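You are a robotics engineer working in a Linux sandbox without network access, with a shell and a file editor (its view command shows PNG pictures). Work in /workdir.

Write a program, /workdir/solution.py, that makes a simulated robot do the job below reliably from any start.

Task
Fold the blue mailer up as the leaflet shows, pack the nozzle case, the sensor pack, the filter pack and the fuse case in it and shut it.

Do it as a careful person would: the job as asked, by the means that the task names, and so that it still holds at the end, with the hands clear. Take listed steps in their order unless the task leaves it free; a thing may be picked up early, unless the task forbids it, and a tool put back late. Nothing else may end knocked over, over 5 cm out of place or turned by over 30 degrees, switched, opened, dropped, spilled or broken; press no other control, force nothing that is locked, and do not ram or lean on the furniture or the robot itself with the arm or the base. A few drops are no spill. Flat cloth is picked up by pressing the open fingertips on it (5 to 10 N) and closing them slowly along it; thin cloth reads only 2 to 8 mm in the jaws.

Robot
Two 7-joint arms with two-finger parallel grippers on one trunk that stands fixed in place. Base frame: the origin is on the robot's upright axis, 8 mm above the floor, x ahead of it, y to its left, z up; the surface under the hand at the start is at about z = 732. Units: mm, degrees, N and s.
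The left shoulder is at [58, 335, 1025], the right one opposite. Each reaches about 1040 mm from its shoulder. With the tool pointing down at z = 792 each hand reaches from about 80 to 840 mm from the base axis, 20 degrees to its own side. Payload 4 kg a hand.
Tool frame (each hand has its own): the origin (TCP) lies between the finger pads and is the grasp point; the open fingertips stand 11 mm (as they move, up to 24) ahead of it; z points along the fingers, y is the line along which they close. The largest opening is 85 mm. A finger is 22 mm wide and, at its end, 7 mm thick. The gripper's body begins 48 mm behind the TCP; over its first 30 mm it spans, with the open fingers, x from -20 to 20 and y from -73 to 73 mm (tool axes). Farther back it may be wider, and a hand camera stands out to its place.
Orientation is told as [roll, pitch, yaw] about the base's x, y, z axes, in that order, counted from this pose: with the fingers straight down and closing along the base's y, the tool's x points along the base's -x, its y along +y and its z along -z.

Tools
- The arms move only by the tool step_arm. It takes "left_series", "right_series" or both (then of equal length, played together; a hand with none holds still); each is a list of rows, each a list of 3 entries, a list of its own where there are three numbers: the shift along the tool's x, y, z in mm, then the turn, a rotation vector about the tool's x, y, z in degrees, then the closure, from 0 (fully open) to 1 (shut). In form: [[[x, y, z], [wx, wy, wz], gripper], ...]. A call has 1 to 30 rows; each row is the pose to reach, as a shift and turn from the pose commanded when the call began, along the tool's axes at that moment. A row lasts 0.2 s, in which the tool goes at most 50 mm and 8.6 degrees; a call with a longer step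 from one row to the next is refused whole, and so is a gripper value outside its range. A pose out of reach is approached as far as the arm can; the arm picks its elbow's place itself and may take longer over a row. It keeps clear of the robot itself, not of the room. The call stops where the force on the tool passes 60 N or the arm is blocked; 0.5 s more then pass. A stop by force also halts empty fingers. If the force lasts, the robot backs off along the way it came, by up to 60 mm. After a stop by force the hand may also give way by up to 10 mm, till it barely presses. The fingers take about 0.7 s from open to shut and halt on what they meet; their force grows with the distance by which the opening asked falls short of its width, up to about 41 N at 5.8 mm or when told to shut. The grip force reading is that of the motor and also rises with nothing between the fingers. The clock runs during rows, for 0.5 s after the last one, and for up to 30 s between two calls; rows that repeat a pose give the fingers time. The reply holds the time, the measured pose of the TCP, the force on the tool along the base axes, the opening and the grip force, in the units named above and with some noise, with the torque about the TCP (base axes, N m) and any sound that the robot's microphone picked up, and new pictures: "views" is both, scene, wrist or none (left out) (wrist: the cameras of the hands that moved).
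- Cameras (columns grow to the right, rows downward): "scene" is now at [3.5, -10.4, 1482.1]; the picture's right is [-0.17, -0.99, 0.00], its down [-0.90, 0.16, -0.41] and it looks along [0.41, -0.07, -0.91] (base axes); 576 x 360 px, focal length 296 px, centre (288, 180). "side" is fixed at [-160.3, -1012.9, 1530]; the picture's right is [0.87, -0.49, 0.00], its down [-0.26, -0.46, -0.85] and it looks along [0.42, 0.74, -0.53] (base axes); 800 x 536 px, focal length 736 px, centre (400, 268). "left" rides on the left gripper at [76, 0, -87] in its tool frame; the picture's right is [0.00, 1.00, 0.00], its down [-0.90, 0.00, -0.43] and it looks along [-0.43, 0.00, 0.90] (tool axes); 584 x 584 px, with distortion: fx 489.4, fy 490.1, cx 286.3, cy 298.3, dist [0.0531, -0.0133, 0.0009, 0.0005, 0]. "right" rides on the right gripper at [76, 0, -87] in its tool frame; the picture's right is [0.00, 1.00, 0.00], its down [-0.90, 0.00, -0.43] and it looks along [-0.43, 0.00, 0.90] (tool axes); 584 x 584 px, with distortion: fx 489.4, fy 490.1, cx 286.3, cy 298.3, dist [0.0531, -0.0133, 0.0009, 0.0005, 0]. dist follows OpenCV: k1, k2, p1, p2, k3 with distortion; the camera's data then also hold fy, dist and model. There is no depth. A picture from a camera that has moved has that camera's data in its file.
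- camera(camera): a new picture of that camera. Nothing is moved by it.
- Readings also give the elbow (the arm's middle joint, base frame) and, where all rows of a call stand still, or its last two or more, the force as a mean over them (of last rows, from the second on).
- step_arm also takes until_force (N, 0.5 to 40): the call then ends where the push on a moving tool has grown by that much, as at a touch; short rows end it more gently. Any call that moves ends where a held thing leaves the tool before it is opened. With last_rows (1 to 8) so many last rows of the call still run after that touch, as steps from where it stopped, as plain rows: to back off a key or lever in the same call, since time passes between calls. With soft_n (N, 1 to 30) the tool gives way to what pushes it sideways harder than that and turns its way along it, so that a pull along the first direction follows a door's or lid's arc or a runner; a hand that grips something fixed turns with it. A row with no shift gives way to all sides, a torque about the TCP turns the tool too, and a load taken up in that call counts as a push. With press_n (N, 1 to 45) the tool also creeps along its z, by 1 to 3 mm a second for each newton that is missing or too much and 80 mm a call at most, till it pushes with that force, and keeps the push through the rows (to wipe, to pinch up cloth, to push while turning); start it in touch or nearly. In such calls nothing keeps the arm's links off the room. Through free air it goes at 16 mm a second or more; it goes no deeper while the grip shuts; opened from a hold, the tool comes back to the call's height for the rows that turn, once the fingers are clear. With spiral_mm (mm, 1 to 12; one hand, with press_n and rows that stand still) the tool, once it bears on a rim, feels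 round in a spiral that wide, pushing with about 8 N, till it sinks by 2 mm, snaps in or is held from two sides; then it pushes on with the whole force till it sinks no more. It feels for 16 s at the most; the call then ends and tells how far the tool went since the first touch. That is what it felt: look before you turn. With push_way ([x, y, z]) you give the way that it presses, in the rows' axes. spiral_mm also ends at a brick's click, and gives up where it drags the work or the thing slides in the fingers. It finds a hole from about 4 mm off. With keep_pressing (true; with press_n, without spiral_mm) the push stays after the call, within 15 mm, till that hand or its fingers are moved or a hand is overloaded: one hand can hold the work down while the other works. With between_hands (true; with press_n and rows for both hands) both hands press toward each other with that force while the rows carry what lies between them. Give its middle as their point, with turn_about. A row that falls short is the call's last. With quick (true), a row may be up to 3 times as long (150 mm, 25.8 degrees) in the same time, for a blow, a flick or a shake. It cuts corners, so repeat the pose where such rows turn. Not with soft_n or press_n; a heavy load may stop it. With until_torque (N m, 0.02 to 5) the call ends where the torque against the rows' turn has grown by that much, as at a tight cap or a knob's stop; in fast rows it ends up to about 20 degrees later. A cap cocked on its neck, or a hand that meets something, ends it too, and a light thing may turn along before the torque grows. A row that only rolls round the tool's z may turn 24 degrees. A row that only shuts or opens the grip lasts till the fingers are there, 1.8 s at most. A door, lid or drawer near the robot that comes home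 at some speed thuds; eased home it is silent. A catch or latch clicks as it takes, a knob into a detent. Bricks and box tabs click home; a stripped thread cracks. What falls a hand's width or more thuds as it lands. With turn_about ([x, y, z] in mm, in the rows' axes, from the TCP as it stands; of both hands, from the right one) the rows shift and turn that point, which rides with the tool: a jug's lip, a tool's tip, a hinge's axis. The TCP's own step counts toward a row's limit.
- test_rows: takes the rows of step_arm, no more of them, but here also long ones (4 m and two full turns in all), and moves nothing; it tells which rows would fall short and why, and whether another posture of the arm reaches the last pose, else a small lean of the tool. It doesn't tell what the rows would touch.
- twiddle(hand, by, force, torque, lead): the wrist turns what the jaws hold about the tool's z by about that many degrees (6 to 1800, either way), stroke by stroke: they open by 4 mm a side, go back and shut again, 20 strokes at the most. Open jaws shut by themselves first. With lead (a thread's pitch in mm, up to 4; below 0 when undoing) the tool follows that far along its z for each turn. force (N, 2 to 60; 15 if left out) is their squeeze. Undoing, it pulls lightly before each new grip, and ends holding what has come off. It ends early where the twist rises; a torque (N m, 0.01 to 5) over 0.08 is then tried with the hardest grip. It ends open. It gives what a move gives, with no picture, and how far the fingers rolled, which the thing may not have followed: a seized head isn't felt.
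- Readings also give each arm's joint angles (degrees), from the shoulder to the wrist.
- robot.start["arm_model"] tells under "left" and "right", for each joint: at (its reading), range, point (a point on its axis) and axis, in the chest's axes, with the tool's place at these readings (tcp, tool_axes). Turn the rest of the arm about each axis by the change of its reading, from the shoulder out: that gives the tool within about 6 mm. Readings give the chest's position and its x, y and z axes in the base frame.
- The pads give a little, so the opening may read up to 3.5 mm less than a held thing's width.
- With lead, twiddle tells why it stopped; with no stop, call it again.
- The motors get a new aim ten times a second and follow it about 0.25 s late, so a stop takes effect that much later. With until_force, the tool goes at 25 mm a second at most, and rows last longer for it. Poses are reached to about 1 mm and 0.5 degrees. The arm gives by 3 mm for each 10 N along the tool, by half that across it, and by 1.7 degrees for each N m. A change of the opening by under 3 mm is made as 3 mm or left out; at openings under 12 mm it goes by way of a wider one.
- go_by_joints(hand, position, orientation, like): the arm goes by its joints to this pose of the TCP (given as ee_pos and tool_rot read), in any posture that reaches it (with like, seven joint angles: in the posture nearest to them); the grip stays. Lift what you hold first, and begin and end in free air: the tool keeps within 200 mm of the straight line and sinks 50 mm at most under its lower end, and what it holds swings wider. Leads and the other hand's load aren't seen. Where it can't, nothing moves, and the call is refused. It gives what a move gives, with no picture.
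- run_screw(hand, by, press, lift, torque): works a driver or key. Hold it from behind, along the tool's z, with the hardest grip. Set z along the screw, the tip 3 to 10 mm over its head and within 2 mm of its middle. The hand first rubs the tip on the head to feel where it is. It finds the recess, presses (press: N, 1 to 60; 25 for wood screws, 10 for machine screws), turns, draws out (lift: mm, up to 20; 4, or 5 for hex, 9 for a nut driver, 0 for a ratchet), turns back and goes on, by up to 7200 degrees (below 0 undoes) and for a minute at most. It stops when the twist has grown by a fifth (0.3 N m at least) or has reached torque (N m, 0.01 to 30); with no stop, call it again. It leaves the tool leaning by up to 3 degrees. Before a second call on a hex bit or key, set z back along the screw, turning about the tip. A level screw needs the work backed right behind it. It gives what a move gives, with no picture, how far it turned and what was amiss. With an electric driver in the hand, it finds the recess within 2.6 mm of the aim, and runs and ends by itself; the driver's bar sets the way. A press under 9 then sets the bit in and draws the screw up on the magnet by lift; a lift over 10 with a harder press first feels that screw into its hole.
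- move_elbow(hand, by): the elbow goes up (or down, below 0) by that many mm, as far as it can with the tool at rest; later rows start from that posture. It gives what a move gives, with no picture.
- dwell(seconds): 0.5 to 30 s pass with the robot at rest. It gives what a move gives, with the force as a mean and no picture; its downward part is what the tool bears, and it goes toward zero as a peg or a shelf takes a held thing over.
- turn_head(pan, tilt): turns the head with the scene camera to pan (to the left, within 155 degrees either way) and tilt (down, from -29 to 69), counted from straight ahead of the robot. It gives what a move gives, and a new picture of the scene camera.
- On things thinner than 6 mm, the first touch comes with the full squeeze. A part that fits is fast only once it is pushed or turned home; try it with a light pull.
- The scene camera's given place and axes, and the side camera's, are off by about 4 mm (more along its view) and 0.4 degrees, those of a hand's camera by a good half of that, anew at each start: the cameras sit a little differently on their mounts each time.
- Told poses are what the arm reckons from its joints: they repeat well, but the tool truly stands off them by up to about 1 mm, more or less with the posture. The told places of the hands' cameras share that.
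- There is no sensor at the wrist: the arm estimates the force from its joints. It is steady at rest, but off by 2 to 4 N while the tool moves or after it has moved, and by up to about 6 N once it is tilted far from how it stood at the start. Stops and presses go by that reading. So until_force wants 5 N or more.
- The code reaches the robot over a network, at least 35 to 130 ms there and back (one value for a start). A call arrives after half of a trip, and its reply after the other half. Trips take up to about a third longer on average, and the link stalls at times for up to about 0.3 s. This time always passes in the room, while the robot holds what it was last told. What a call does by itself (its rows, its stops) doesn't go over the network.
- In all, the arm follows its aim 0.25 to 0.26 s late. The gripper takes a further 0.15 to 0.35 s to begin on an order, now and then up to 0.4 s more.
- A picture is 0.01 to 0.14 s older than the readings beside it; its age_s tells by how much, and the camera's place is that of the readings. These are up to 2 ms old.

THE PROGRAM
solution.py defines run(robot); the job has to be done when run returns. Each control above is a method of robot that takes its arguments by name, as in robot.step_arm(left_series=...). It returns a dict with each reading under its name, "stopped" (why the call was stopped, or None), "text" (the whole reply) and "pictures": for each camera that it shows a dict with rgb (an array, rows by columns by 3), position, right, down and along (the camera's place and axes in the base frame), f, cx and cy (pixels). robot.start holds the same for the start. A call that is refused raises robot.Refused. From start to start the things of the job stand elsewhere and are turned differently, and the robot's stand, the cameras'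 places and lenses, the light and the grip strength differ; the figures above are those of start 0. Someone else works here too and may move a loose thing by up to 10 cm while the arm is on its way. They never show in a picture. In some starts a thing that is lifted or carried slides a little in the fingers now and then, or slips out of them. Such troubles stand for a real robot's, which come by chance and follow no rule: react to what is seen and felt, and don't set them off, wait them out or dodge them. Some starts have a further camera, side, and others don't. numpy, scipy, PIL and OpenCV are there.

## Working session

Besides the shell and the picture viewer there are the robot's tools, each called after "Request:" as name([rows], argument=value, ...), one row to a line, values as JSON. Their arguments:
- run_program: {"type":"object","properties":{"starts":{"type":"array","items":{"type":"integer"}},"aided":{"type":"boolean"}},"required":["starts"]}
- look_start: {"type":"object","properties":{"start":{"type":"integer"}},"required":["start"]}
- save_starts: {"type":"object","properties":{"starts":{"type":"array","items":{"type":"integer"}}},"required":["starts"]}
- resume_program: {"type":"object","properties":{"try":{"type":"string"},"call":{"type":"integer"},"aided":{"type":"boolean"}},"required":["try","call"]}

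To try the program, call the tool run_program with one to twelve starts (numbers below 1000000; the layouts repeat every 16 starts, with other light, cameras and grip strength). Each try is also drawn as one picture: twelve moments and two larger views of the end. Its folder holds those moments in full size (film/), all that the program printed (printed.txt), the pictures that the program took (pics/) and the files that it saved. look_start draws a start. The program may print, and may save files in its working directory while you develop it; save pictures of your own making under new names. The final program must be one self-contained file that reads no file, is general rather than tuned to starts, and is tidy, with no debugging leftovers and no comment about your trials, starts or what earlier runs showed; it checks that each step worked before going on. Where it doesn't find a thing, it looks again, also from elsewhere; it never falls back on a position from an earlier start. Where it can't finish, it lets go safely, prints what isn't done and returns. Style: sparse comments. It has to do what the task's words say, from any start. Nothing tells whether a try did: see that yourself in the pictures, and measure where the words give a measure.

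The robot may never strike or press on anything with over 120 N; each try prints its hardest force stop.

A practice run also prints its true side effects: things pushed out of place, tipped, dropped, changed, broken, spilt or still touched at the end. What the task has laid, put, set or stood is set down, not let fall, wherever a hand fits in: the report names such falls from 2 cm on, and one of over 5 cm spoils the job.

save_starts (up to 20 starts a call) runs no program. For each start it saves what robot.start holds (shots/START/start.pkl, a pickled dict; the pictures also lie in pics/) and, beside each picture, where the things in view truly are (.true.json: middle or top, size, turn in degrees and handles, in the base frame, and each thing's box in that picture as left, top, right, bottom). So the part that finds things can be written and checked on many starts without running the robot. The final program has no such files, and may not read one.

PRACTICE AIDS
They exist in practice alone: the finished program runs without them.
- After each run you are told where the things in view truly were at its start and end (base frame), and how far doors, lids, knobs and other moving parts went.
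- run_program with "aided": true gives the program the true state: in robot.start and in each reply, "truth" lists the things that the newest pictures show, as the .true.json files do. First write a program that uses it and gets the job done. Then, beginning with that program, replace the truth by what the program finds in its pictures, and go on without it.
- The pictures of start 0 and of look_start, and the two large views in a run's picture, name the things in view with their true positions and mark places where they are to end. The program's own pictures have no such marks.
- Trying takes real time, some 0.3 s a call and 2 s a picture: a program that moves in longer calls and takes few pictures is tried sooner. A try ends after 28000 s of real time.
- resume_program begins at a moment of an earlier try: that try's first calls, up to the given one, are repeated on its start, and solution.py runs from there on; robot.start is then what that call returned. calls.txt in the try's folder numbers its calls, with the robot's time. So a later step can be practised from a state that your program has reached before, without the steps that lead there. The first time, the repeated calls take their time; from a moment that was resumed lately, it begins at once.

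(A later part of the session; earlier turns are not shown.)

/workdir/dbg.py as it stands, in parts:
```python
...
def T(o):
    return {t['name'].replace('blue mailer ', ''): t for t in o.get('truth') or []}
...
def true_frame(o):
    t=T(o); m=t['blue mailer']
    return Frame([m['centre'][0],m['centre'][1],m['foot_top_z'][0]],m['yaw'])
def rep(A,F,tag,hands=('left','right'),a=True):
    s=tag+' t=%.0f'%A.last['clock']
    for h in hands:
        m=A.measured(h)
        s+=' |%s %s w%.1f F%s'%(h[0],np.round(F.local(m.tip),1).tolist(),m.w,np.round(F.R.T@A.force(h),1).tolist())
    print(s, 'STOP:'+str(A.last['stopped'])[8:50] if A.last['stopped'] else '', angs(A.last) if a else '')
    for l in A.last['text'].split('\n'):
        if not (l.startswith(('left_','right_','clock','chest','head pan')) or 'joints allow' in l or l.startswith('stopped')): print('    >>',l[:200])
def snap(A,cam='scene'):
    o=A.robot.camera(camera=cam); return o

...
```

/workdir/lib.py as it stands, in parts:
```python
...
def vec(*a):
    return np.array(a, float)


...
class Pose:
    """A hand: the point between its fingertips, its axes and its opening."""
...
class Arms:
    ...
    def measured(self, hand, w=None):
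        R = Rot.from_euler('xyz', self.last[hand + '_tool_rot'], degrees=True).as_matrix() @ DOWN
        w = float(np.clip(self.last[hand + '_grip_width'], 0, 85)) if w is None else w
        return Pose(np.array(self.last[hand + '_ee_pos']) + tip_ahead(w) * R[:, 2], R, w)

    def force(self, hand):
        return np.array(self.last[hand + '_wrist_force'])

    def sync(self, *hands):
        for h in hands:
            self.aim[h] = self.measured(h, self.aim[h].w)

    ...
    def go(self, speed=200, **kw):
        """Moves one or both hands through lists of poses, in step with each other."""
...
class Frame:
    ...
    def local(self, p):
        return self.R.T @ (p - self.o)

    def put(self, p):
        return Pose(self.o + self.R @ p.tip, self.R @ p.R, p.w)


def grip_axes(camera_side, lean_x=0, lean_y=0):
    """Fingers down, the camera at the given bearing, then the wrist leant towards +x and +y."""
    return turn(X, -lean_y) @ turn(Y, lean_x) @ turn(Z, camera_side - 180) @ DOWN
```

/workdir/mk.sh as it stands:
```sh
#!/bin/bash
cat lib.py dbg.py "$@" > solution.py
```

Request:
run_program(starts=[11], aided=true)

```text
start 11: the program ran to its end; ended at 107 s after 80 calls; force stops 0; side effects: spares mailer is still touched; picture: runs/009_start11/film.png
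truly, at the start (base frame, mm): blue mailer middle [450.0, -12.0, 733.0], turned -85.0 degrees; nozzle case middle [554.0, 310.0, 740.0], turned 117.0 degrees; blue mailer inside top [454.0, -12.0, 735.0], turned -85.0 degrees; sensor pack middle [669.0, 152.0, 740.0], turned 82.0 degrees; filter pack middle [373.0, -278.0, 740.0], turned 125.0 degrees; fuse case middle [466.0, -384.0, 740.0], turned 49.0 degrees; blue mailer right inner wall middle [466.0, -202.0, 733.0], turned to 0.0 degrees (shut 90.0, open 0.0); blue mailer right wall top middle [464.0, -171.0, 733.0], turned to 0.0 degrees (shut 90.0, open 0.0); blue mailer right outer wall middle [461.0, -139.0, 733.0], turned to -0.0 degrees (shut 90.0, open 0.0); blue mailer right back ear middle [544.0, -124.0, 733.0], turned to 0.0 degrees (shut 90.0, open 0.0); blue mailer left back ear middle [522.0, 114.0, 733.0], turned to 0.0 degrees (shut 90.0, open 0.0); blue mailer left inner wall middle [433.0, 177.0, 733.0], turned to 0.0 degrees (shut 90.0, open 0.0); blue mailer left wall top middle [436.0, 146.0, 733.0], turned to 0.0 degrees (shut 90.0, open 0.0); blue mailer left outer wall middle [438.0, 114.0, 733.0], turned to -0.0 degrees (shut 90.0, open 0.0); blue mailer right front ear middle [377.0, -139.0, 733.0], turned to -0.0 degrees (shut 90.0, open 0.0); blue mailer left lid wing middle [609.0, 110.0, 733.0], turned to 0.0 degrees (shut 90.0, open 0.0)
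truly, at the end (base frame, mm): blue mailer middle [454.0, -14.0, 733.0], turned -83.0 degrees; nozzle case middle [554.0, 310.0, 740.0], turned 117.0 degrees; blue mailer inside top [458.0, -13.0, 735.0], turned -83.0 degrees; sensor pack middle [669.0, 152.0, 740.0], turned 82.0 degrees; filter pack middle [373.0, -278.0, 740.0], turned 125.0 degrees; fuse case middle [466.0, -384.0, 740.0], turned 49.0 degrees; blue mailer left outer wall middle [438.0, 112.0, 733.0], turned to 0.0 degrees (shut 90.0, open 0.0); blue mailer left back ear middle [522.0, 115.0, 733.0], turned to 0.0 degrees (shut 90.0, open 0.0); blue mailer front wall middle [370.0, -24.0, 734.0], turned to 0.9 degrees (shut 90.0, open 0.0); blue mailer left wall top middle [435.0, 144.0, 733.0], turned to -0.0 degrees (shut 90.0, open 0.0); blue mailer back wall middle [538.0, -3.0, 733.0], turned to 0.0 degrees (shut 90.0, open 0.0); blue mailer right front ear middle [385.0, -143.0, 734.0], turned to 0.0 degrees (shut 90.0, open 0.0); blue mailer left inner wall middle [431.0, 175.0, 733.0], turned to -0.0 degrees (shut 90.0, open 0.0); blue mailer left front ear middle [356.0, 95.0, 734.0], turned to 0.0 degrees (shut 90.0, open 0.0); blue mailer left lid wing middle [609.0, 114.0, 733.0], turned to 0.0 degrees (shut 90.0, open 0.0); blue mailer right outer wall middle [469.0, -140.0, 733.0], turned to 0.0 degrees (shut 90.0, open 0.0)
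truly, parts that move: blue mailer right inner wall turns from 90 (shut) to 0 (open) degrees: 0 at the start, 0 to 0 on the way, 0 at the end; blue mailer right wall top turns from 90 (shut) to 0 (open) degrees: 0 at the start, 0 to 0 on the way, -0 at the end; blue mailer right outer wall turns from 90 (shut) to 0 (open) degrees: -0 at the start, -0 to -0 on the way, 0 at the end; blue mailer right back ear turns from 90 (shut) to 0 (open) degrees: 0 at the start, 0 to 0 on the way, 0 at the end; blue mailer left back ear turns from 90 (shut) to 0 (open) degrees: 0 at the start, 0 to 0 on the way, 0 at the end; blue mailer left inner wall turns from 90 (shut) to 0 (open) degrees: 0 at the start, 0 to 0 on the way, -0 at the end; blue mailer left wall top turns from 90 (shut) to 0 (open) degrees: 0 at the start, 0 to 0 on the way, -0 at the end; blue mailer left outer wall turns from 90 (shut) to 0 (open) degrees: -0 at the start, -0 to -0 on the way, 0 at the end
in3 z0 -0.0: (-115.8 -0.6|-2.5 4.1) (-114.6 -0.5|-3.3 3.7) (-113.5 -0.7|-2.9 3.7) (-112.6 -0.7|-2.9 3.9) (-112.4 -0.9|-3.8 4.1) (-112.1 -1.1|-5.1 4.4) (-111.1 -1.1|-5.7 3.5)
    lift (-107.6 9.3|0.1 -0.1) fW=1 M[451.0, -13.0, 733.0] y-84 t0
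in6 z0 0.1: (-114.5 -0.1|-1.3 4.0) (-114.2 -0.2|-1.9 3.9) (-112.8 -0.2|-2.2 4.5) (-112.7 -0.2|-2.5 4.5) (-111.4 -0.2|-2.8 4.1) (-110.4 -0.2|-2.9 3.6) (-110.2 -0.4|-4.2 4.3)
    lift (-107.4 10.1|-1.2 0.8) fW=1 M[452.0, -13.0, 733.0] y-84 t0
corner z0 4.9: (-116.5 -0.1|-2.6 4.0) (-116.3 -0.1|-3.4 3.6) (-114.6 -0.0|-3.3 3.7) (-113.2 -0.1|-3.1 4.0) (-112.7 -0.2|-3.1 4.1) (-110.8 -0.2|-2.6 4.6) (-110.4 -0.2|-2.9 4.5)
    lift (-108.2 10.3|-1.5 -0.4) fW=1 M[453.0, -13.0, 733.0] y-84 t0
side0 z0 -0.5: (-115.2 0.1|-3.0 5.0) (-113.8 -0.0|-2.6 4.4) (-113.5 -0.0|-2.8 4.5) (-111.8 -0.0|-2.9 4.5) (-111.4 -0.0|-3.3 4.6) (-110.3 -0.0|-3.0 4.5) (-109.3 -0.1|-3.8 3.9)
    lift (-107.6 10.2|-0.5 0.6) fW=1 M[453.0, -14.0, 733.0] y-83 t0
side+15 z0 2.3: (-115.2 0.0|-3.0 4.3) (-113.3 0.1|-2.0 4.3) (-112.9 -0.1|-2.1 4.5) (-111.9 0.1|-2.2 4.5) (-111.2 0.0|-2.0 3.4) (-109.8 -0.1|-2.0 3.3) (-109.4 -0.1|-2.4 3.4)
    lift (-107.8 10.3|-0.5 0.3) fW=1 M[454.0, -14.0, 733.0] y-83 t0
side-15 z0 2.3: (-114.6 0.3|-1.1 3.3) (-114.7 0.3|-2.5 4.1) (-114.0 0.2|-2.7 4.5) (-112.4 0.2|-3.1 4.7) (-111.4 0.1|-3.5 5.0) (-110.3 0.1|-3.3 5.1) (-109.2 0.1|-3.7 4.7)
    lift (-107.6 10.1|-0.6 0.7) fW=1 M[454.0, -14.0, 733.0] y-83 t0
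out+20 z0 0.7: (-115.5 0.1|-2.8 3.5) (-114.5 -0.1|-2.7 4.2) (-114.5 -0.1|-4.4 4.4) (-114.5 -0.1|-4.3 4.5) (-112.1 0.1|-3.3 4.5) (-110.3 0.0|-3.3 4.2) (-109.6 0.0|-3.4 4.1)
    lift (-108.6 9.8|0.2 -0.2) fW=1 M[454.0, -14.0, 733.0] y-83 t0
```

```bash
cd /workdir; cat > e1.py <<'E'
def run(robot):
    A=Arms(robot); F=true_frame(robot.start); P=lambda x,y,z,R,w=0:F.put(Pose([x,y,z],R,w))
    RL=grip_axes(90,0,25); RR=grip_axes(0,0,-3)
    w=80
    yv=RR[:,1]*np.sign(-RR[1,1])
    def Q(y,z,w=80,x=55): return F.put(Pose(vec(x,y,z)-yv*w/2,RR,w))
    def me(): return F.local(A.measured('right',w).tip)+yv*w/2
    A.go(left=P(-40,25,150,RL,80),right=Q(-118,150))
    A.sync('left','right')
    A.go(left=P(-40,25,8,RL,80))
    A.go(left=[P(-40,25,8,RL,80)]*8,press_n=25,keep_pressing=True,push_way=(A.aim['left'].R.T@-Z).tolist()); rep(A,F,'press',['left'],1)
    A.go(right=[Q(-118,8)])
    A.go(speed=10,right=Q(-118,-8),until_force=5); z0=me()[2]; s=''
    for y in np.arange(-115,-105,1.):
        A.go(speed=5,right=[Q(y,z0-.5)]*2); m=me(); f=F.R.T@A.force('right')
        s+=' (%.1f %.1f|%.1f %.1f)'%(m[1],m[2]-z0,f[1],f[2])
        if f[1]<-6.5 or m[2]-z0>1.2: break
    print(s)
    L=57
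    def edge(a,sink=0):
        a=np.radians(a); return Q(y+L*(1-np.cos(a))-1.5*np.sin(a),z0+L*np.sin(a)-sink)
    for k in range(0,60,15):
        A.go(speed=20,right=[edge(k+5),edge(k+10),edge(k+15)]); rep(A,F,'up%d'%(k+15),['right'])
    def face(a,r=42):
        if a<=90: a=np.radians(a); return Q(-56.5-57*np.cos(a)-1.5,38,30)
        a=np.radians(a); return Q(-56.5-r*np.cos(a)-1.5*np.sin(a),1.5+r*np.sin(a)-1.5*np.cos(a),30)
    if T(A.last)['front wall']['now']<20: snap(A,'right'); return
    for top in (60,90,110,130,150,165):
        if top>60: A.go(speed=60,right=[face(a) for a in range(60,top+1,5)])
        rep(A,F,'top%d'%top,['right'])
        if top>60: A.go(speed=60,right=[face(a) for a in range(top,59,-5)])
        A.go(speed=60,right=Q(-122,15 if top==60 else 30)); rep(A,F,'rel',[])
        A.last=robot.dwell(seconds=3); rep(A,F,'rel3',[])
        if top==60:
            A.go(speed=30,right=[Q(-122,5),Q(-113,5),edge(15,8),edge(30,8),edge(45,8),edge(60,8)])
    A.last=robot.dwell(seconds=20); rep(A,F,'rel23',[])
    o=snap(A,'side')
E
./mk.sh e1.py
```

```text
(no output)
```

Request:
run_program(starts=[11], aided=true)

```text
start 11: the program ran to its end; ended at 32 s after 19 calls; force stops 0; side effects: spares mailer is still touched; picture: runs/010_start11/film.png
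truly, at the start (base frame, mm): blue mailer middle [450.0, -12.0, 733.0], turned -85.0 degrees; nozzle case middle [554.0, 310.0, 740.0], turned 117.0 degrees; blue mailer inside top [454.0, -12.0, 735.0], turned -85.0 degrees; sensor pack middle [669.0, 152.0, 740.0], turned 82.0 degrees; filter pack middle [373.0, -278.0, 740.0], turned 125.0 degrees; fuse case middle [466.0, -384.0, 740.0], turned 49.0 degrees; blue mailer right inner wall middle [466.0, -202.0, 733.0], turned to 0.0 degrees (shut 90.0, open 0.0); blue mailer right wall top middle [464.0, -171.0, 733.0], turned to 0.0 degrees (shut 90.0, open 0.0); blue mailer right outer wall middle [461.0, -139.0, 733.0], turned to -0.0 degrees (shut 90.0, open 0.0); blue mailer right back ear middle [544.0, -124.0, 733.0], turned to 0.0 degrees (shut 90.0, open 0.0); blue mailer left back ear middle [522.0, 114.0, 733.0], turned to 0.0 degrees (shut 90.0, open 0.0); blue mailer left inner wall middle [433.0, 177.0, 733.0], turned to 0.0 degrees (shut 90.0, open 0.0); blue mailer left wall top middle [436.0, 146.0, 733.0], turned to 0.0 degrees (shut 90.0, open 0.0); blue mailer left outer wall middle [438.0, 114.0, 733.0], turned to -0.0 degrees (shut 90.0, open 0.0); blue mailer right front ear middle [377.0, -139.0, 733.0], turned to -0.0 degrees (shut 90.0, open 0.0); blue mailer left lid wing middle [609.0, 110.0, 733.0], turned to 0.0 degrees (shut 90.0, open 0.0)
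truly, at the end (base frame, mm): blue mailer middle [452.0, -13.0, 733.0], turned -84.0 degrees; nozzle case middle [554.0, 310.0, 740.0], turned 117.0 degrees; blue mailer inside top [456.0, -13.0, 735.0], turned -84.0 degrees; sensor pack middle [669.0, 152.0, 740.0], turned 82.0 degrees; filter pack middle [373.0, -278.0, 740.0], turned 125.0 degrees; fuse case middle [466.0, -384.0, 740.0], turned 49.0 degrees; blue mailer back wall middle [537.0, -4.0, 733.0], turned to 0.0 degrees (shut 90.0, open 0.0); blue mailer front wall middle [368.0, -21.0, 733.0], turned to 0.7 degrees (shut 90.0, open 0.0); blue mailer left outer wall middle [439.0, 113.0, 733.0], turned to 0.0 degrees (shut 90.0, open 0.0); blue mailer left back ear middle [523.0, 115.0, 733.0], turned to 0.0 degrees (shut 90.0, open 0.0); blue mailer right front ear middle [381.0, -141.0, 733.0], turned to 0.0 degrees (shut 90.0, open 0.0); blue mailer right outer wall middle [465.0, -139.0, 733.0], turned to 0.0 degrees (shut 90.0, open 0.0); blue mailer left wall top middle [436.0, 145.0, 733.0], turned to -0.0 degrees (shut 90.0, open 0.0); blue mailer right wall top middle [468.0, -171.0, 733.0], turned to -0.0 degrees (shut 90.0, open 0.0); blue mailer left front ear middle [357.0, 98.0, 733.0], turned to 0.0 degrees (shut 90.0, open 0.0); blue mailer lid middle [619.0, 4.0, 733.0], turned to -0.0 degrees (shut 90.0, open 0.0)
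truly, parts that move: blue mailer right inner wall turns from 90 (shut) to 0 (open) degrees: 0 at the start, 0 to 0 on the way, 0 at the end; blue mailer right wall top turns from 90 (shut) to 0 (open) degrees: 0 at the start, 0 to 0 on the way, -0 at the end; blue mailer right outer wall turns from 90 (shut) to 0 (open) degrees: -0 at the start, -0 to -0 on the way, 0 at the end; blue mailer right back ear turns from 90 (shut) to 0 (open) degrees: 0 at the start, 0 to 0 on the way, 0 at the end; blue mailer left back ear turns from 90 (shut) to 0 (open) degrees: 0 at the start, 0 to 0 on the way, 0 at the end; blue mailer left inner wall turns from 90 (shut) to 0 (open) degrees: 0 at the start, 0 to 0 on the way, -0 at the end; blue mailer left wall top turns from 90 (shut) to 0 (open) degrees: 0 at the start, 0 to 0 on the way, -0 at the end; blue mailer left outer wall turns from 90 (shut) to 0 (open) degrees: -0 at the start, -0 to -0 on the way, 0 at the end
press t=12 |l [-39.4, 25.3, 6.2] w84.9 F[-3.3, -5.3, 24.1]   M[450.0, -12.0, 733.0] y-85 t0
 (-115.8 -0.1|-2.8 3.9) (-114.4 -0.1|-2.4 3.9) (-113.1 -0.2|-2.7 3.6) (-112.9 -0.2|-2.8 3.7) (-111.4 -0.1|-3.1 3.6) (-111.9 -0.1|-5.9 5.3) (-111.7 -0.2|-6.2 5.3) (-111.5 -0.3|-7.2 5.9)
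up15 t=27 |r [55.4, -66.8, 15.8] w80.4 F[-0.4, 0.5, 0.5]  fW=1 M[452.0, -13.0, 733.0] y-84 t0
up30 t=28 |r [54.3, -60.8, 28.8] w80.4 F[-0.2, -0.9, 0.5]  fW=1 M[452.0, -13.0, 733.0] y-84 t0
up45 t=30 |r [54.6, -52.4, 41.0] w80.1 F[-1.1, -0.2, -0.1]  fW=1 M[452.0, -13.0, 733.0] y-84 t0
up60 t=32 |r [55.2, -40.5, 49.9] w80.1 F[-0.7, -0.4, 0.5]  fW=1 M[452.0, -13.0, 733.0] y-84 t0
```

```bash
cd /workdir; python3 - <<'E'
s=open('e1.py').read()
a=s.index("    for k in range(0,60,15)"); b=s.index("    def face")
s=s[:a]+'''    s=''
    for a in (1,2,3,4,5,6,7,8,10,12,14,16,20,25,30,40,50,60):
        A.go(speed=20,right=[edge(a)]*2); m=me(); f=F.R.T@A.force('right'); n=T(A.last).get('front wall',{}).get('now',-99)
        s+=' (%.1f %.1f|%.1f %.1f|%.1f)'%(m[1],m[2]-z0,f[1],f[2],n)
        if a>10 and n<3: break
    print(s); rep(A,F,'l',['left'])
'''+s[b:]
open('e1.py','w').write(s)
E
./mk.sh e1.py
```

```text
(no output)
```

Request:
run_program(starts=[11], aided=true)

```text
start 11: the program ran to its end; ended at 35 s after 26 calls; force stops 0; side effects: spares mailer is still touched; picture: runs/011_start11/film.png
truly, at the start (base frame, mm): blue mailer middle [450.0, -12.0, 733.0], turned -85.0 degrees; nozzle case middle [554.0, 310.0, 740.0], turned 117.0 degrees; blue mailer inside top [454.0, -12.0, 735.0], turned -85.0 degrees; sensor pack middle [669.0, 152.0, 740.0], turned 82.0 degrees; filter pack middle [373.0, -278.0, 740.0], turned 125.0 degrees; fuse case middle [466.0, -384.0, 740.0], turned 49.0 degrees; blue mailer right inner wall middle [466.0, -202.0, 733.0], turned to 0.0 degrees (shut 90.0, open 0.0); blue mailer right wall top middle [464.0, -171.0, 733.0], turned to 0.0 degrees (shut 90.0, open 0.0); blue mailer right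 outer wall middle [461.0, -139.0, 733.0], turned to -0.0 degrees (shut 90.0, open 0.0); blue mailer right back ear middle [544.0, -124.0, 733.0], turned to 0.0 degrees (shut 90.0, open 0.0); blue mailer left back ear middle [522.0, 114.0, 733.0], turned to 0.0 degrees (shut 90.0, open 0.0); blue mailer left inner wall middle [433.0, 177.0, 733.0], turned to 0.0 degrees (shut 90.0, open 0.0); blue mailer left wall top middle [436.0, 146.0, 733.0], turned to 0.0 degrees (shut 90.0, open 0.0); blue mailer left outer wall middle [438.0, 114.0, 733.0], turned to -0.0 degrees (shut 90.0, open 0.0); blue mailer right front ear middle [377.0, -139.0, 733.0], turned to -0.0 degrees (shut 90.0, open 0.0); blue mailer left lid wing middle [609.0, 110.0, 733.0], turned to 0.0 degrees (shut 90.0, open 0.0)
truly, at the end (base frame, mm): blue mailer middle [453.0, -13.0, 733.0], turned -84.0 degrees; nozzle case middle [554.0, 310.0, 740.0], turned 117.0 degrees; blue mailer inside top [457.0, -13.0, 735.0], turned -84.0 degrees; sensor pack middle [669.0, 152.0, 740.0], turned 82.0 degrees; filter pack middle [373.0, -278.0, 740.0], turned 125.0 degrees; fuse case middle [466.0, -384.0, 740.0], turned 49.0 degrees; blue mailer front wall middle [368.0, -22.0, 733.0], turned to 0.4 degrees (shut 90.0, open 0.0); blue mailer back wall middle [537.0, -4.0, 733.0], turned to 0.0 degrees (shut 90.0, open 0.0); blue mailer right front ear middle [382.0, -141.0, 733.0], turned to 0.0 degrees (shut 90.0, open 0.0); blue mailer left outer wall middle [439.0, 113.0, 733.0], turned to 0.0 degrees (shut 90.0, open 0.0); blue mailer left back ear middle [523.0, 115.0, 733.0], turned to 0.0 degrees (shut 90.0, open 0.0); blue mailer right outer wall middle [466.0, -139.0, 733.0], turned to 0.0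 degrees (shut 90.0, open 0.0); blue mailer left wall top middle [436.0, 145.0, 733.0], turned to -0.0 degrees (shut 90.0, open 0.0); blue mailer right wall top middle [470.0, -171.0, 733.0], turned to -0.0 degrees (shut 90.0, open 0.0); blue mailer left front ear middle [357.0, 97.0, 733.0], turned to 0.0 degrees (shut 90.0, open 0.0); blue mailer lid middle [620.0, 5.0, 733.0], turned to 0.0 degrees (shut 90.0, open 0.0)
truly, parts that move: blue mailer right inner wall turns from 90 (shut) to 0 (open) degrees: 0 at the start, 0 to 0 on the way, 0 at the end; blue mailer right wall top turns from 90 (shut) to 0 (open) degrees: 0 at the start, 0 to 0 on the way, -0 at the end; blue mailer right outer wall turns from 90 (shut) to 0 (open) degrees: -0 at the start, -0 to -0 on the way, 0 at the end; blue mailer right back ear turns from 90 (shut) to 0 (open) degrees: 0 at the start, 0 to 0 on the way, 0 at the end; blue mailer left back ear turns from 90 (shut) to 0 (open) degrees: 0 at the start, 0 to 0 on the way, 0 at the end; blue mailer left inner wall turns from 90 (shut) to 0 (open) degrees: 0 at the start, 0 to 0 on the way, -0 at the end; blue mailer left wall top turns from 90 (shut) to 0 (open) degrees: 0 at the start, 0 to 0 on the way, -0 at the end; blue mailer left outer wall turns from 90 (shut) to 0 (open) degrees: -0 at the start, -0 to -0 on the way, 0 at the end
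press t=12 |l [-38.9, 25.6, 6.3] w84.9 F[-4.9, -6.7, 25.3]   M[450.0, -12.0, 733.0] y-85 t0
 (-115.3 0.2|-2.5 3.9) (-114.3 -0.2|-3.1 5.3) (-113.4 -0.1|-2.9 3.8) (-112.2 -0.1|-3.3 4.2) (-112.0 -0.1|-4.2 4.0) (-111.7 -0.4|-6.0 4.1) (-111.7 -0.6|-6.3 4.7) (-110.5 -0.6|-6.2 5.0) (-110.1 -0.8|-7.1 5.2)
 (-109.6 -0.5|-6.8 3.6|-0.0) (-109.8 -0.2|-6.4 2.0|0.0) (-108.9 0.7|-5.4 0.5|0.5) (-108.8 1.6|-5.3 -0.1|1.1) (-108.7 2.4|-4.7 -0.6|2.2) (-108.6 3.2|-4.5 -0.6|2.7) (-108.4 4.5|-4.4 -1.4|4.2) (-108.4 4.5|-4.4 -1.5|4.2) (-108.4 6.7|-4.1 -1.3|6.3) (-105.1 10.7|-0.3 0.8|0.4)
l t=35 |l [-38.5, 27.2, 6.3] w84.3 F[-3.8, -4.1, 24.3]   M[453.0, -13.0, 733.0] y-84 t0
```

```bash
cd /workdir; cat > e1.py <<'E'
def run(robot):
    A=Arms(robot); F=true_frame(robot.start); P=lambda x,y,z,R,w=0:F.put(Pose([x,y,z],R,w))
    RL=grip_axes(0,-25,0); RR=grip_axes(90,3,0)
    w=60
    yv=RR[:,1]*np.sign(RR[0,1])
    def Q(x,z,w=60,y=-80): return F.put(Pose(vec(x,y,z)-yv*w/2,RR,w))
    def me(): return F.local(A.measured('right',w).tip)+yv*w/2
    A.go(left=P(-30,-62,150,RL,85),right=Q(153,150))
    A.sync('left','right')
    A.go(left=P(-30,-62,9,RL,85))
    A.go(left=[P(-30,-62,9,RL,85)]*8,press_n=20,keep_pressing=True,push_way=(A.aim['left'].R.T@-Z).tolist()); rep(A,F,'press',['left'],1)
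    A.go(right=[Q(153,8)])
    A.go(speed=10,right=Q(153,-8),until_force=5); z0=me()[2]; s=''
    for x in np.arange(150,140,-1.):
        A.go(speed=5,right=[Q(x,z0-.3)]*2); m=me(); f=F.R.T@A.force('right')
        s+=' (%.1f %.1f|%.1f %.1f)'%(m[0],m[2]-z0,f[0],f[2])
        if f[0]>6.5 or m[2]-z0>1.2: break
    print(s)
    L=53
    def edge(a,sink=0):
        c=(148-x)+1; a=np.radians(a); return Q(95+(L-c+1)*np.cos(a),z0+(L-c+1)*np.sin(a)-sink)
    s=''; now=lambda:T(A.last).get('right front ear',{}).get('now',-99)
    for a in (4,8,12,16,20,25,30,35,40,45,50):
        A.go(speed=20,right=[edge(a)]*2); m=me(); f=F.R.T@A.force('right'); n=now()
        s+=' (%.1f %.1f|%.1f %.1f|%.1f)'%(m[0],m[2]-z0,f[0],f[2],n)
        if a>10 and n<a-12: break
    print(s)
    A.go(right=[Q(160,45),Q(160,3)]); print('set',now())
    if now()<3: return
    def face(a,r=40):
        if a<=90: a=np.radians(a); return Q(95+53*np.cos(a)+1,max(2,min(53*np.sin(a)-8,36)),30)
        a=np.radians(a); return Q(95+r*np.cos(a)+1*np.sin(a),1+r*np.sin(a)-1*np.cos(a),30)
    for top in (40,60,90,110,130,150,165):
        lo=int(max(now(),5))//5*5
        A.go(speed=80,right=[face(a) for a in range(lo,top+1,5)]); n=now(); f=F.R.T@A.force('right')
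        A.go(speed=80,right=[face(a) for a in range(top,max(top-80,0),-10)]); n1=now()
        A.last=robot.dwell(seconds=5); print(top,n,np.round(f,1),'->',n1,now())
    A.last=robot.dwell(seconds=30); print(now())
    A.last=robot.dwell(seconds=30); print(now())
    o=snap(A,'side')
E
./mk.sh e1.py
```

```text
(no output)
```

Request:
run_program(starts=[11], aided=true)

```text
start 11: the program ran to its end; ended at 177 s after 49 calls; force stops 0; side effects: spares mailer is still touched; spares mailer front is still touched; spares mailer right front ear is still touched; picture: runs/012_start11/film.png
truly, at the start (base frame, mm): blue mailer middle [450.0, -12.0, 733.0], turned -85.0 degrees; nozzle case middle [554.0, 310.0, 740.0], turned 117.0 degrees; blue mailer inside top [454.0, -12.0, 735.0], turned -85.0 degrees; sensor pack middle [669.0, 152.0, 740.0], turned 82.0 degrees; filter pack middle [373.0, -278.0, 740.0], turned 125.0 degrees; fuse case middle [466.0, -384.0, 740.0], turned 49.0 degrees; blue mailer right inner wall middle [466.0, -202.0, 733.0], turned to 0.0 degrees (shut 90.0, open 0.0); blue mailer right wall top middle [464.0, -171.0, 733.0], turned to 0.0 degrees (shut 90.0, open 0.0); blue mailer right outer wall middle [461.0, -139.0, 733.0], turned to -0.0 degrees (shut 90.0, open 0.0); blue mailer right back ear middle [544.0, -124.0, 733.0], turned to 0.0 degrees (shut 90.0, open 0.0); blue mailer left back ear middle [522.0, 114.0, 733.0], turned to 0.0 degrees (shut 90.0, open 0.0); blue mailer left inner wall middle [433.0, 177.0, 733.0], turned to 0.0 degrees (shut 90.0, open 0.0); blue mailer left wall top middle [436.0, 146.0, 733.0], turned to 0.0 degrees (shut 90.0, open 0.0); blue mailer left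 outer wall middle [438.0, 114.0, 733.0], turned to -0.0 degrees (shut 90.0, open 0.0); blue mailer right front ear middle [377.0, -139.0, 733.0], turned to -0.0 degrees (shut 90.0, open 0.0); blue mailer left lid wing middle [609.0, 110.0, 733.0], turned to 0.0 degrees (shut 90.0, open 0.0)
truly, at the end (base frame, mm): blue mailer middle [453.0, -12.0, 733.0], turned -85.0 degrees; nozzle case middle [554.0, 310.0, 740.0], turned 117.0 degrees; blue mailer inside top [457.0, -12.0, 735.0], turned -85.0 degrees; sensor pack middle [669.0, 152.0, 740.0], turned 82.0 degrees; filter pack middle [373.0, -278.0, 740.0], turned 125.0 degrees; fuse case middle [466.0, -384.0, 740.0], turned 49.0 degrees; blue mailer right front ear middle [378.0, -111.0, 758.0], turned to 98.2 degrees (shut 90.0, open 0.0); blue mailer front wall middle [368.0, -20.0, 733.0], turned to -0.0 degrees (shut 90.0, open 0.0); blue mailer left front ear middle [359.0, 99.0, 733.0], turned to 0.0 degrees (shut 90.0, open 0.0); blue mailer left outer wall middle [441.0, 114.0, 733.0], turned to 0.0 degrees (shut 90.0, open 0.0); blue mailer right outer wall middle [464.0, -139.0, 733.0], turned to 0.0 degrees (shut 90.0, open 0.0); blue mailer right wall top middle [467.0, -170.0, 733.0], turned to -0.0 degrees (shut 90.0, open 0.0); blue mailer left wall top middle [438.0, 146.0, 733.0], turned to -0.0 degrees (shut 90.0, open 0.0); blue mailer back wall middle [538.0, -5.0, 733.0], turned to -0.0 degrees (shut 90.0, open 0.0); blue mailer right inner wall middle [470.0, -202.0, 733.0], turned to -0.0 degrees (shut 90.0, open 0.0); blue mailer left inner wall middle [436.0, 177.0, 733.0], turned to -0.0 degrees (shut 90.0, open 0.0)
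truly, parts that move: blue mailer right inner wall turns from 90 (shut) to 0 (open) degrees: 0 at the start, 0 to 0 on the way, -0 at the end; blue mailer right wall top turns from 90 (shut) to 0 (open) degrees: 0 at the start, 0 to 0 on the way, -0 at the end; blue mailer right outer wall turns from 90 (shut) to 0 (open) degrees: -0 at the start, -0 to -0 on the way, 0 at the end; blue mailer right back ear turns from 90 (shut) to 0 (open) degrees: 0 at the start, 0 to 0 on the way, -0 at the end; blue mailer left back ear turns from 90 (shut) to 0 (open) degrees: 0 at the start, 0 to 0 on the way, 0 at the end; blue mailer left inner wall turns from 90 (shut) to 0 (open) degrees: 0 at the start, 0 to 0 on the way, -0 at the end; blue mailer left wall top turns from 90 (shut) to 0 (open) degrees: 0 at the start, 0 to 0 on the way, -0 at the end; blue mailer left outer wall turns from 90 (shut) to 0 (open) degrees: -0 at the start, -0 to -0 on the way, 0 at the end
press t=10 |l [-29.5, -61.6, 6.3] w85.0 F[-0.8, -1.5, 19.7]   M[450.0, -12.0, 733.0] y-85 t0
 (150.1 -0.3|0.3 3.8) (148.4 -0.1|-0.7 1.5) (148.2 -0.3|1.3 3.0) (148.0 -0.3|2.2 1.2) (147.9 -0.5|3.7 3.5) (147.7 -0.5|5.4 1.8) (147.6 -0.5|6.1 1.6) (147.5 -0.5|8.0 1.8)
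 (147.3 2.1|8.1 1.2|3.0) (146.9 5.5|7.7 1.1|7.0) (146.1 9.3|8.0 1.6|11.1) (145.2 12.5|7.8 2.3|14.8) (144.1 16.0|7.9 1.9|18.7) (142.4 20.3|8.0 2.8|23.9) (140.7 24.3|7.0 2.2|28.7) (138.1 28.1|7.8 4.1|33.4) (135.7 31.4|6.9 4.3|38.4) (133.0 34.4|8.3 6.4|42.8) (129.4 38.1|7.9 6.5|48.3)
set 20.1
40 35.0 [ 3.9 -0.9  3.2] -> 6.0 5.6
60 60.2 [ 1.8 -0.1  1.8] -> 0.9 0.0
90 10.0 [ 0.  -0.7  1.5] -> 6.8 7.2
110 109.5 [ 4.7 -1.7  3. ] -> 54.6 54.6
130 121.6 [15.6 -4.  11.1] -> 63.4 63.4
150 142.3 [10.3  0.6  1.2] -> 83.8 83.8
165 165.7 [-0.5  0.7  2.3] -> 98.0 98.2
98.2
98.2
```

```bash
cd /workdir; python3 - <<'E'
s=open('e1.py').read()
a=s.index("    def face")
s=s[:a]+'''    RV=grip_axes(90,0,0)
    def face(a,r=44,y=-80):
        if a<=90: a=np.radians(a); return P(95+53*np.cos(a)+5,y,max(1,min(53*np.sin(a)-10,38)),RV)
        a=np.radians(a); return P(95+r*np.cos(a)+4*np.sin(a),y,1+r*np.sin(a)-1*np.cos(a),RV)
    A.go(right=[Q(160,50),P(160,-80,50,RV),P(160,-80,2,RV)]); print(now())
    lo=20
    for top in (60,90,90,110,130,150,150,165,175):
        A.go(speed=80,right=[face(a) for a in range(lo,top+1,10 if top%10==0 else 5)]); n=now(); f=F.R.T@A.force('right')
        if top==90: A.last=robot.dwell(seconds=20); print('  held',now(),np.round(F.R.T@A.force('right'),1))
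        lo=max(top-90,20)//10*10
        A.go(speed=80,right=[face(a) for a in range(top,lo-1,-10)]); n1=now()
        A.last=robot.dwell(seconds=5); print(top,n,np.round(f,1),'->',n1,now())
    A.last=robot.dwell(seconds=30); print(now())
    A.last=robot.dwell(seconds=30); print(now())
'''
s=s.replace("    print(s)\n","")
open('e1.py','w').write(s)
E
./mk.sh e1.py
```

```text
(no output)
```

Request:
run_program(starts=[11], aided=true)

```text
start 11: the program ran to its end; ended at 238 s after 57 calls; force stops 0; side effects: spares mailer is still touched; spares mailer front is still touched; spares mailer right front ear is still touched; picture: runs/013_start11/film.png
truly, at the start (base frame, mm): blue mailer middle [450.0, -12.0, 733.0], turned -85.0 degrees; nozzle case middle [554.0, 310.0, 740.0], turned 117.0 degrees; blue mailer inside top [454.0, -12.0, 735.0], turned -85.0 degrees; sensor pack middle [669.0, 152.0, 740.0], turned 82.0 degrees; filter pack middle [373.0, -278.0, 740.0], turned 125.0 degrees; fuse case middle [466.0, -384.0, 740.0], turned 49.0 degrees; blue mailer right inner wall middle [466.0, -202.0, 733.0], turned to 0.0 degrees (shut 90.0, open 0.0); blue mailer right wall top middle [464.0, -171.0, 733.0], turned to 0.0 degrees (shut 90.0, open 0.0); blue mailer right outer wall middle [461.0, -139.0, 733.0], turned to -0.0 degrees (shut 90.0, open 0.0); blue mailer right back ear middle [544.0, -124.0, 733.0], turned to 0.0 degrees (shut 90.0, open 0.0); blue mailer left back ear middle [522.0, 114.0, 733.0], turned to 0.0 degrees (shut 90.0, open 0.0); blue mailer left inner wall middle [433.0, 177.0, 733.0], turned to 0.0 degrees (shut 90.0, open 0.0); blue mailer left wall top middle [436.0, 146.0, 733.0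], turned to 0.0 degrees (shut 90.0, open 0.0); blue mailer left outer wall middle [438.0, 114.0, 733.0], turned to -0.0 degrees (shut 90.0, open 0.0); blue mailer right front ear middle [377.0, -139.0, 733.0], turned to -0.0 degrees (shut 90.0, open 0.0); blue mailer left lid wing middle [609.0, 110.0, 733.0], turned to 0.0 degrees (shut 90.0, open 0.0)
truly, at the end (base frame, mm): blue mailer middle [450.0, -12.0, 733.0], turned -85.0 degrees; nozzle case middle [554.0, 310.0, 740.0], turned 117.0 degrees; blue mailer inside top [454.0, -12.0, 735.0], turned -85.0 degrees; sensor pack middle [669.0, 152.0, 740.0], turned 82.0 degrees; filter pack middle [373.0, -278.0, 740.0], turned 125.0 degrees; fuse case middle [466.0, -384.0, 740.0], turned 49.0 degrees; blue mailer front wall middle [365.0, -19.0, 733.0], turned to -0.0 degrees (shut 90.0, open 0.0); blue mailer right front ear middle [375.0, -112.0, 758.0], turned to 95.0 degrees (shut 90.0, open 0.0); blue mailer left front ear middle [356.0, 100.0, 733.0], turned to 0.0 degrees (shut 90.0, open 0.0); blue mailer right outer wall middle [461.0, -138.0, 733.0], turned to 0.0 degrees (shut 90.0, open 0.0); blue mailer left outer wall middle [439.0, 115.0, 733.0], turned to 0.0 degrees (shut 90.0, open 0.0); blue mailer right wall top middle [464.0, -170.0, 733.0], turned to -0.0 degrees (shut 90.0, open 0.0); blue mailer right inner wall middle [467.0, -201.0, 733.0], turned to -0.0 degrees (shut 90.0, open 0.0); blue mailer left wall top middle [436.0, 146.0, 733.0], turned to -0.0 degrees (shut 90.0, open 0.0); blue mailer back wall middle [535.0, -4.0, 733.0], turned to -0.0 degrees (shut 90.0, open 0.0); blue mailer left inner wall middle [433.0, 178.0, 733.0], turned to 0.0 degrees (shut 90.0, open 0.0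)
truly, parts that move: blue mailer right inner wall turns from 90 (shut) to 0 (open) degrees: 0 at the start, 0 to 0 on the way, -0 at the end; blue mailer right wall top turns from 90 (shut) to 0 (open) degrees: 0 at the start, 0 to 0 on the way, -0 at the end; blue mailer right outer wall turns from 90 (shut) to 0 (open) degrees: -0 at the start, -0 to -0 on the way, 0 at the end; blue mailer right back ear turns from 90 (shut) to 0 (open) degrees: 0 at the start, 0 to 0 on the way, -0 at the end; blue mailer left back ear turns from 90 (shut) to 0 (open) degrees: 0 at the start, 0 to 0 on the way, 0 at the end; blue mailer left inner wall turns from 90 (shut) to 0 (open) degrees: 0 at the start, 0 to 0 on the way, 0 at the end; blue mailer left wall top turns from 90 (shut) to 0 (open) degrees: 0 at the start, 0 to 0 on the way, -0 at the end; blue mailer left outer wall turns from 90 (shut) to 0 (open) degrees: -0 at the start, -0 to -0 on the way, 0 at the end
press t=10 |l [-29.5, -61.6, 6.3] w85.0 F[-0.8, -1.5, 19.7]   M[450.0, -12.0, 733.0] y-85 t0
set 20.1
12.1
60 71.8 [ 0.9 -0.3  1.1] -> 39.5 39.6
  held 101.8 [ 2.1 -0.2  1.2]
90 102.2 [ 2.  -0.3  1.4] -> 59.1 59.1
  held 101.8 [ 2.1 -0.1  0.6]
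90 102.0 [2.2 0.  0.5] -> 59.2 59.2
110 115.8 [-1.  -2.2  3.5] -> 13.9 13.8
130 133.5 [ 0.4 -0.4  1.5] -> 38.1 37.5
150 153.1 [-0.1  0.2  2. ] -> 61.9 61.7
150 153.7 [-0.1  0.1  2.3] -> 63.9 62.8
165 166.9 [-0.  -1.2  2.1] -> 81.9 81.6
175 172.0 [ 1.9 -1.6 10.5] -> 94.6 94.7
94.9
95.0
```

```bash
cd /workdir; ls runs/013_start11/film; python3 -c "
import cv2
im=cv2.imread('runs/013_start11/film.png'); print(im.shape); cv2.imwrite('v/a.png',im[600:])"
```

```text
00_0s.png
01_12s.png
02_23s.png
03_34s.png
04_46s.png
05_76s.png
06_99s.png
07_118s.png
08_140s.png
09_164s.png
10_208s.png
11_238s.png
(1000, 1280, 3)
```

View /workdir/v/a.png

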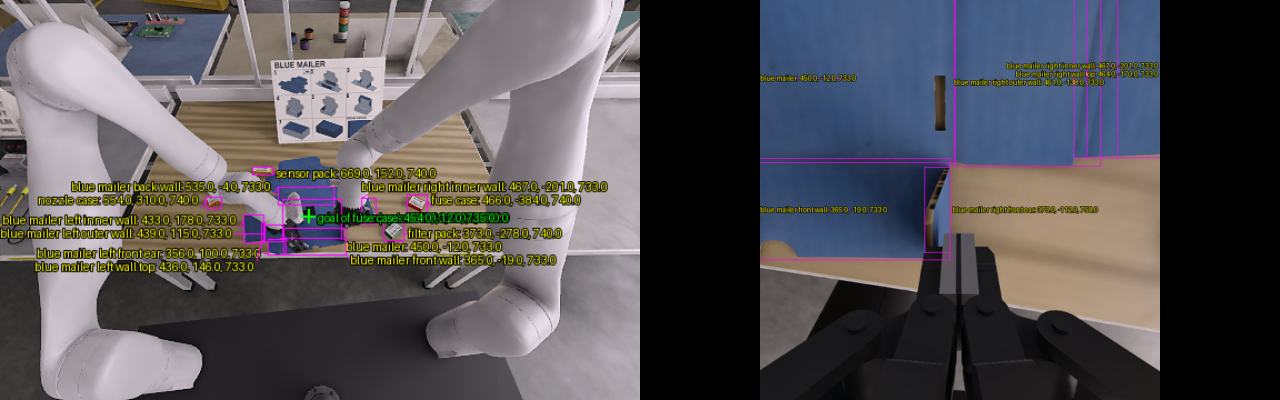

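```bash
cd /workdir; python3 - <<'E'
s=open('e1.py').read()
a=s.index("    lo=20")
s=s[:a]+'''    lo=20
    for top in (110,130,150,170):
        s='top %d:'%top
        for a in list(range(lo,top+1,10))+list(range(top-10,40,-10)):
            A.go(speed=80,right=[face(a)]); f=F.R.T@A.force('right')
            s+=' %d:%.0f(%.1f,%.1f)'%(a,now(),f[0],f[2])
        print(s); lo=50
'''
open('e1.py','w').write(s)
E
./mk.sh e1.py
```

```text
(no output)
```

Request:
run_program(starts=[11], aided=true)

```text
start 11: the program ran to its end; ended at 98 s after 103 calls; force stops 0; side effects: spares mailer is still touched; spares mailer front is still touched; spares mailer right front ear is still touched; picture: runs/014_start11/film.png
truly, at the start (base frame, mm): blue mailer middle [450.0, -12.0, 733.0], turned -85.0 degrees; nozzle case middle [554.0, 310.0, 740.0], turned 117.0 degrees; blue mailer inside top [454.0, -12.0, 735.0], turned -85.0 degrees; sensor pack middle [669.0, 152.0, 740.0], turned 82.0 degrees; filter pack middle [373.0, -278.0, 740.0], turned 125.0 degrees; fuse case middle [466.0, -384.0, 740.0], turned 49.0 degrees; blue mailer right inner wall middle [466.0, -202.0, 733.0], turned to 0.0 degrees (shut 90.0, open 0.0); blue mailer right wall top middle [464.0, -171.0, 733.0], turned to 0.0 degrees (shut 90.0, open 0.0); blue mailer right outer wall middle [461.0, -139.0, 733.0], turned to -0.0 degrees (shut 90.0, open 0.0); blue mailer right back ear middle [544.0, -124.0, 733.0], turned to 0.0 degrees (shut 90.0, open 0.0); blue mailer left back ear middle [522.0, 114.0, 733.0], turned to 0.0 degrees (shut 90.0, open 0.0); blue mailer left inner wall middle [433.0, 177.0, 733.0], turned to 0.0 degrees (shut 90.0, open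 0.0); blue mailer left wall top middle [436.0, 146.0, 733.0], turned to 0.0 degrees (shut 90.0, open 0.0); blue mailer left outer wall middle [438.0, 114.0, 733.0], turned to -0.0 degrees (shut 90.0, open 0.0); blue mailer right front ear middle [377.0, -139.0, 733.0], turned to -0.0 degrees (shut 90.0, open 0.0); blue mailer left lid wing middle [609.0, 110.0, 733.0], turned to 0.0 degrees (shut 90.0, open 0.0)
truly, at the end (base frame, mm): blue mailer middle [450.0, -12.0, 733.0], turned -85.0 degrees; nozzle case middle [554.0, 310.0, 740.0], turned 117.0 degrees; blue mailer inside top [454.0, -12.0, 735.0], turned -85.0 degrees; sensor pack middle [669.0, 152.0, 740.0], turned 82.0 degrees; filter pack middle [373.0, -278.0, 740.0], turned 125.0 degrees; fuse case middle [466.0, -384.0, 740.0], turned 49.0 degrees; blue mailer front wall middle [365.0, -19.0, 733.0], turned to -0.0 degrees (shut 90.0, open 0.0); blue mailer right front ear middle [376.0, -130.0, 752.0], turned to 49.7 degrees (shut 90.0, open 0.0); blue mailer left front ear middle [356.0, 100.0, 733.0], turned to 0.0 degrees (shut 90.0, open 0.0); blue mailer right outer wall middle [461.0, -139.0, 733.0], turned to 0.0 degrees (shut 90.0, open 0.0); blue mailer right wall top middle [464.0, -170.0, 733.0], turned to -0.0 degrees (shut 90.0, open 0.0); blue mailer right inner wall middle [466.0, -201.0, 733.0], turned to -0.0 degrees (shut 90.0, open 0.0); blue mailer left outer wall middle [439.0, 114.0, 733.0], turned to 0.0 degrees (shut 90.0, open 0.0); blue mailer left wall top middle [436.0, 146.0, 733.0], turned to -0.0 degrees (shut 90.0, open 0.0); blue mailer back wall middle [535.0, -5.0, 733.0], turned to -0.0 degrees (shut 90.0, open 0.0); blue mailer left inner wall middle [433.0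, 177.0, 733.0], turned to -0.0 degrees (shut 90.0, open 0.0)
truly, parts that move: blue mailer right inner wall turns from 90 (shut) to 0 (open) degrees: 0 at the start, 0 to 0 on the way, -0 at the end; blue mailer right wall top turns from 90 (shut) to 0 (open) degrees: 0 at the start, 0 to 0 on the way, -0 at the end; blue mailer right outer wall turns from 90 (shut) to 0 (open) degrees: -0 at the start, -0 to -0 on the way, 0 at the end; blue mailer right back ear turns from 90 (shut) to 0 (open) degrees: 0 at the start, 0 to 0 on the way, -0 at the end; blue mailer left back ear turns from 90 (shut) to 0 (open) degrees: 0 at the start, 0 to 0 on the way, 0 at the end; blue mailer left inner wall turns from 90 (shut) to 0 (open) degrees: 0 at the start, 0 to 0 on the way, -0 at the end; blue mailer left wall top turns from 90 (shut) to 0 (open) degrees: 0 at the start, 0 to 0 on the way, -0 at the end; blue mailer left outer wall turns from 90 (shut) to 0 (open) degrees: -0 at the start, -0 to -0 on the way, 0 at the end
press t=10 |l [-29.6, -62.5, 6.3] w85.0 F[-0.7, -1.6, 19.9]   M[450.0, -12.0, 733.0] y-85 t0
set 20.8
13.1
top 110: 20:21(14.3,5.1) 30:32(14.3,8.2) 40:44(11.2,10.6) 50:56(8.9,11.1) 60:71(0.3,2.0) 70:81(1.0,1.6) 80:91(0.8,1.4) 90:102(0.7,1.2) 100:109(0.3,1.0) 110:116(1.4,0.8) 100:108(-1.3,4.2) 90:102(-4.8,21.0) 80:89(0.8,22.8) 70:76(5.1,23.6) 60:64(6.9,18.0) 50:51(10.2,15.7)
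top 130: 50:51(10.2,15.9) 60:63(9.1,16.3) 70:75(6.8,21.9) 80:89(2.1,24.5) 90:102(-2.3,21.5) 100:107(-0.5,4.2) 110:116(-0.7,3.3) 120:124(0.3,2.1) 130:134(1.2,1.8) 120:125(-0.8,0.6) 110:116(-1.2,2.1) 100:107(-2.0,3.8) 90:101(-4.7,21.8) 80:88(-0.5,25.0) 70:75(3.7,21.3) 60:63(7.2,18.3) 50:50(10.0,15.7)
top 150: 50:50(10.3,15.6) 60:62(9.8,17.1) 70:74(6.2,21.9) 80:87(2.5,25.7) 90:101(-3.1,21.7) 100:107(0.1,3.8) 110:115(0.7,3.6) 120:125(0.2,3.1) 130:134(0.6,1.6) 140:144(0.3,2.2) 150:152(1.2,2.1) 140:144(-0.4,0.6) 130:134(-0.4,-0.1) 120:125(-0.7,0.4) 110:115(-0.3,2.3) 100:106(-1.8,3.9) 90:101(-4.6,19.5) 80:88(-0.2,22.9) 70:75(3.1,18.9) 60:63(7.4,17.0) 50:51(9.9,14.6)
top 170: 50:50(10.0,14.6) 60:62(7.9,15.7) 70:75(6.1,17.5) 80:87(2.3,24.1) 90:100(-2.4,20.4) 100:107(-0.9,3.8) 110:115(-0.7,3.9) 120:124(1.1,1.5) 130:133(0.7,1.2) 140:144(1.0,1.4) 150:154(1.0,2.7) 160:162(-0.4,3.3) 170:172(0.3,2.7) 160:163(-0.2,0.8) 150:154(0.0,1.1) 140:144(-0.1,0.4) 130:134(-1.1,-0.2) 120:125(-0.8,-0.5) 110:116(-0.4,1.4) 100:106(-1.4,4.5) 90:101(-3.8,19.6) 80:88(1.3,22.0) 70:76(3.2,19.7) 60:64(4.9,15.7) 50:50(9.3,14.0)
```

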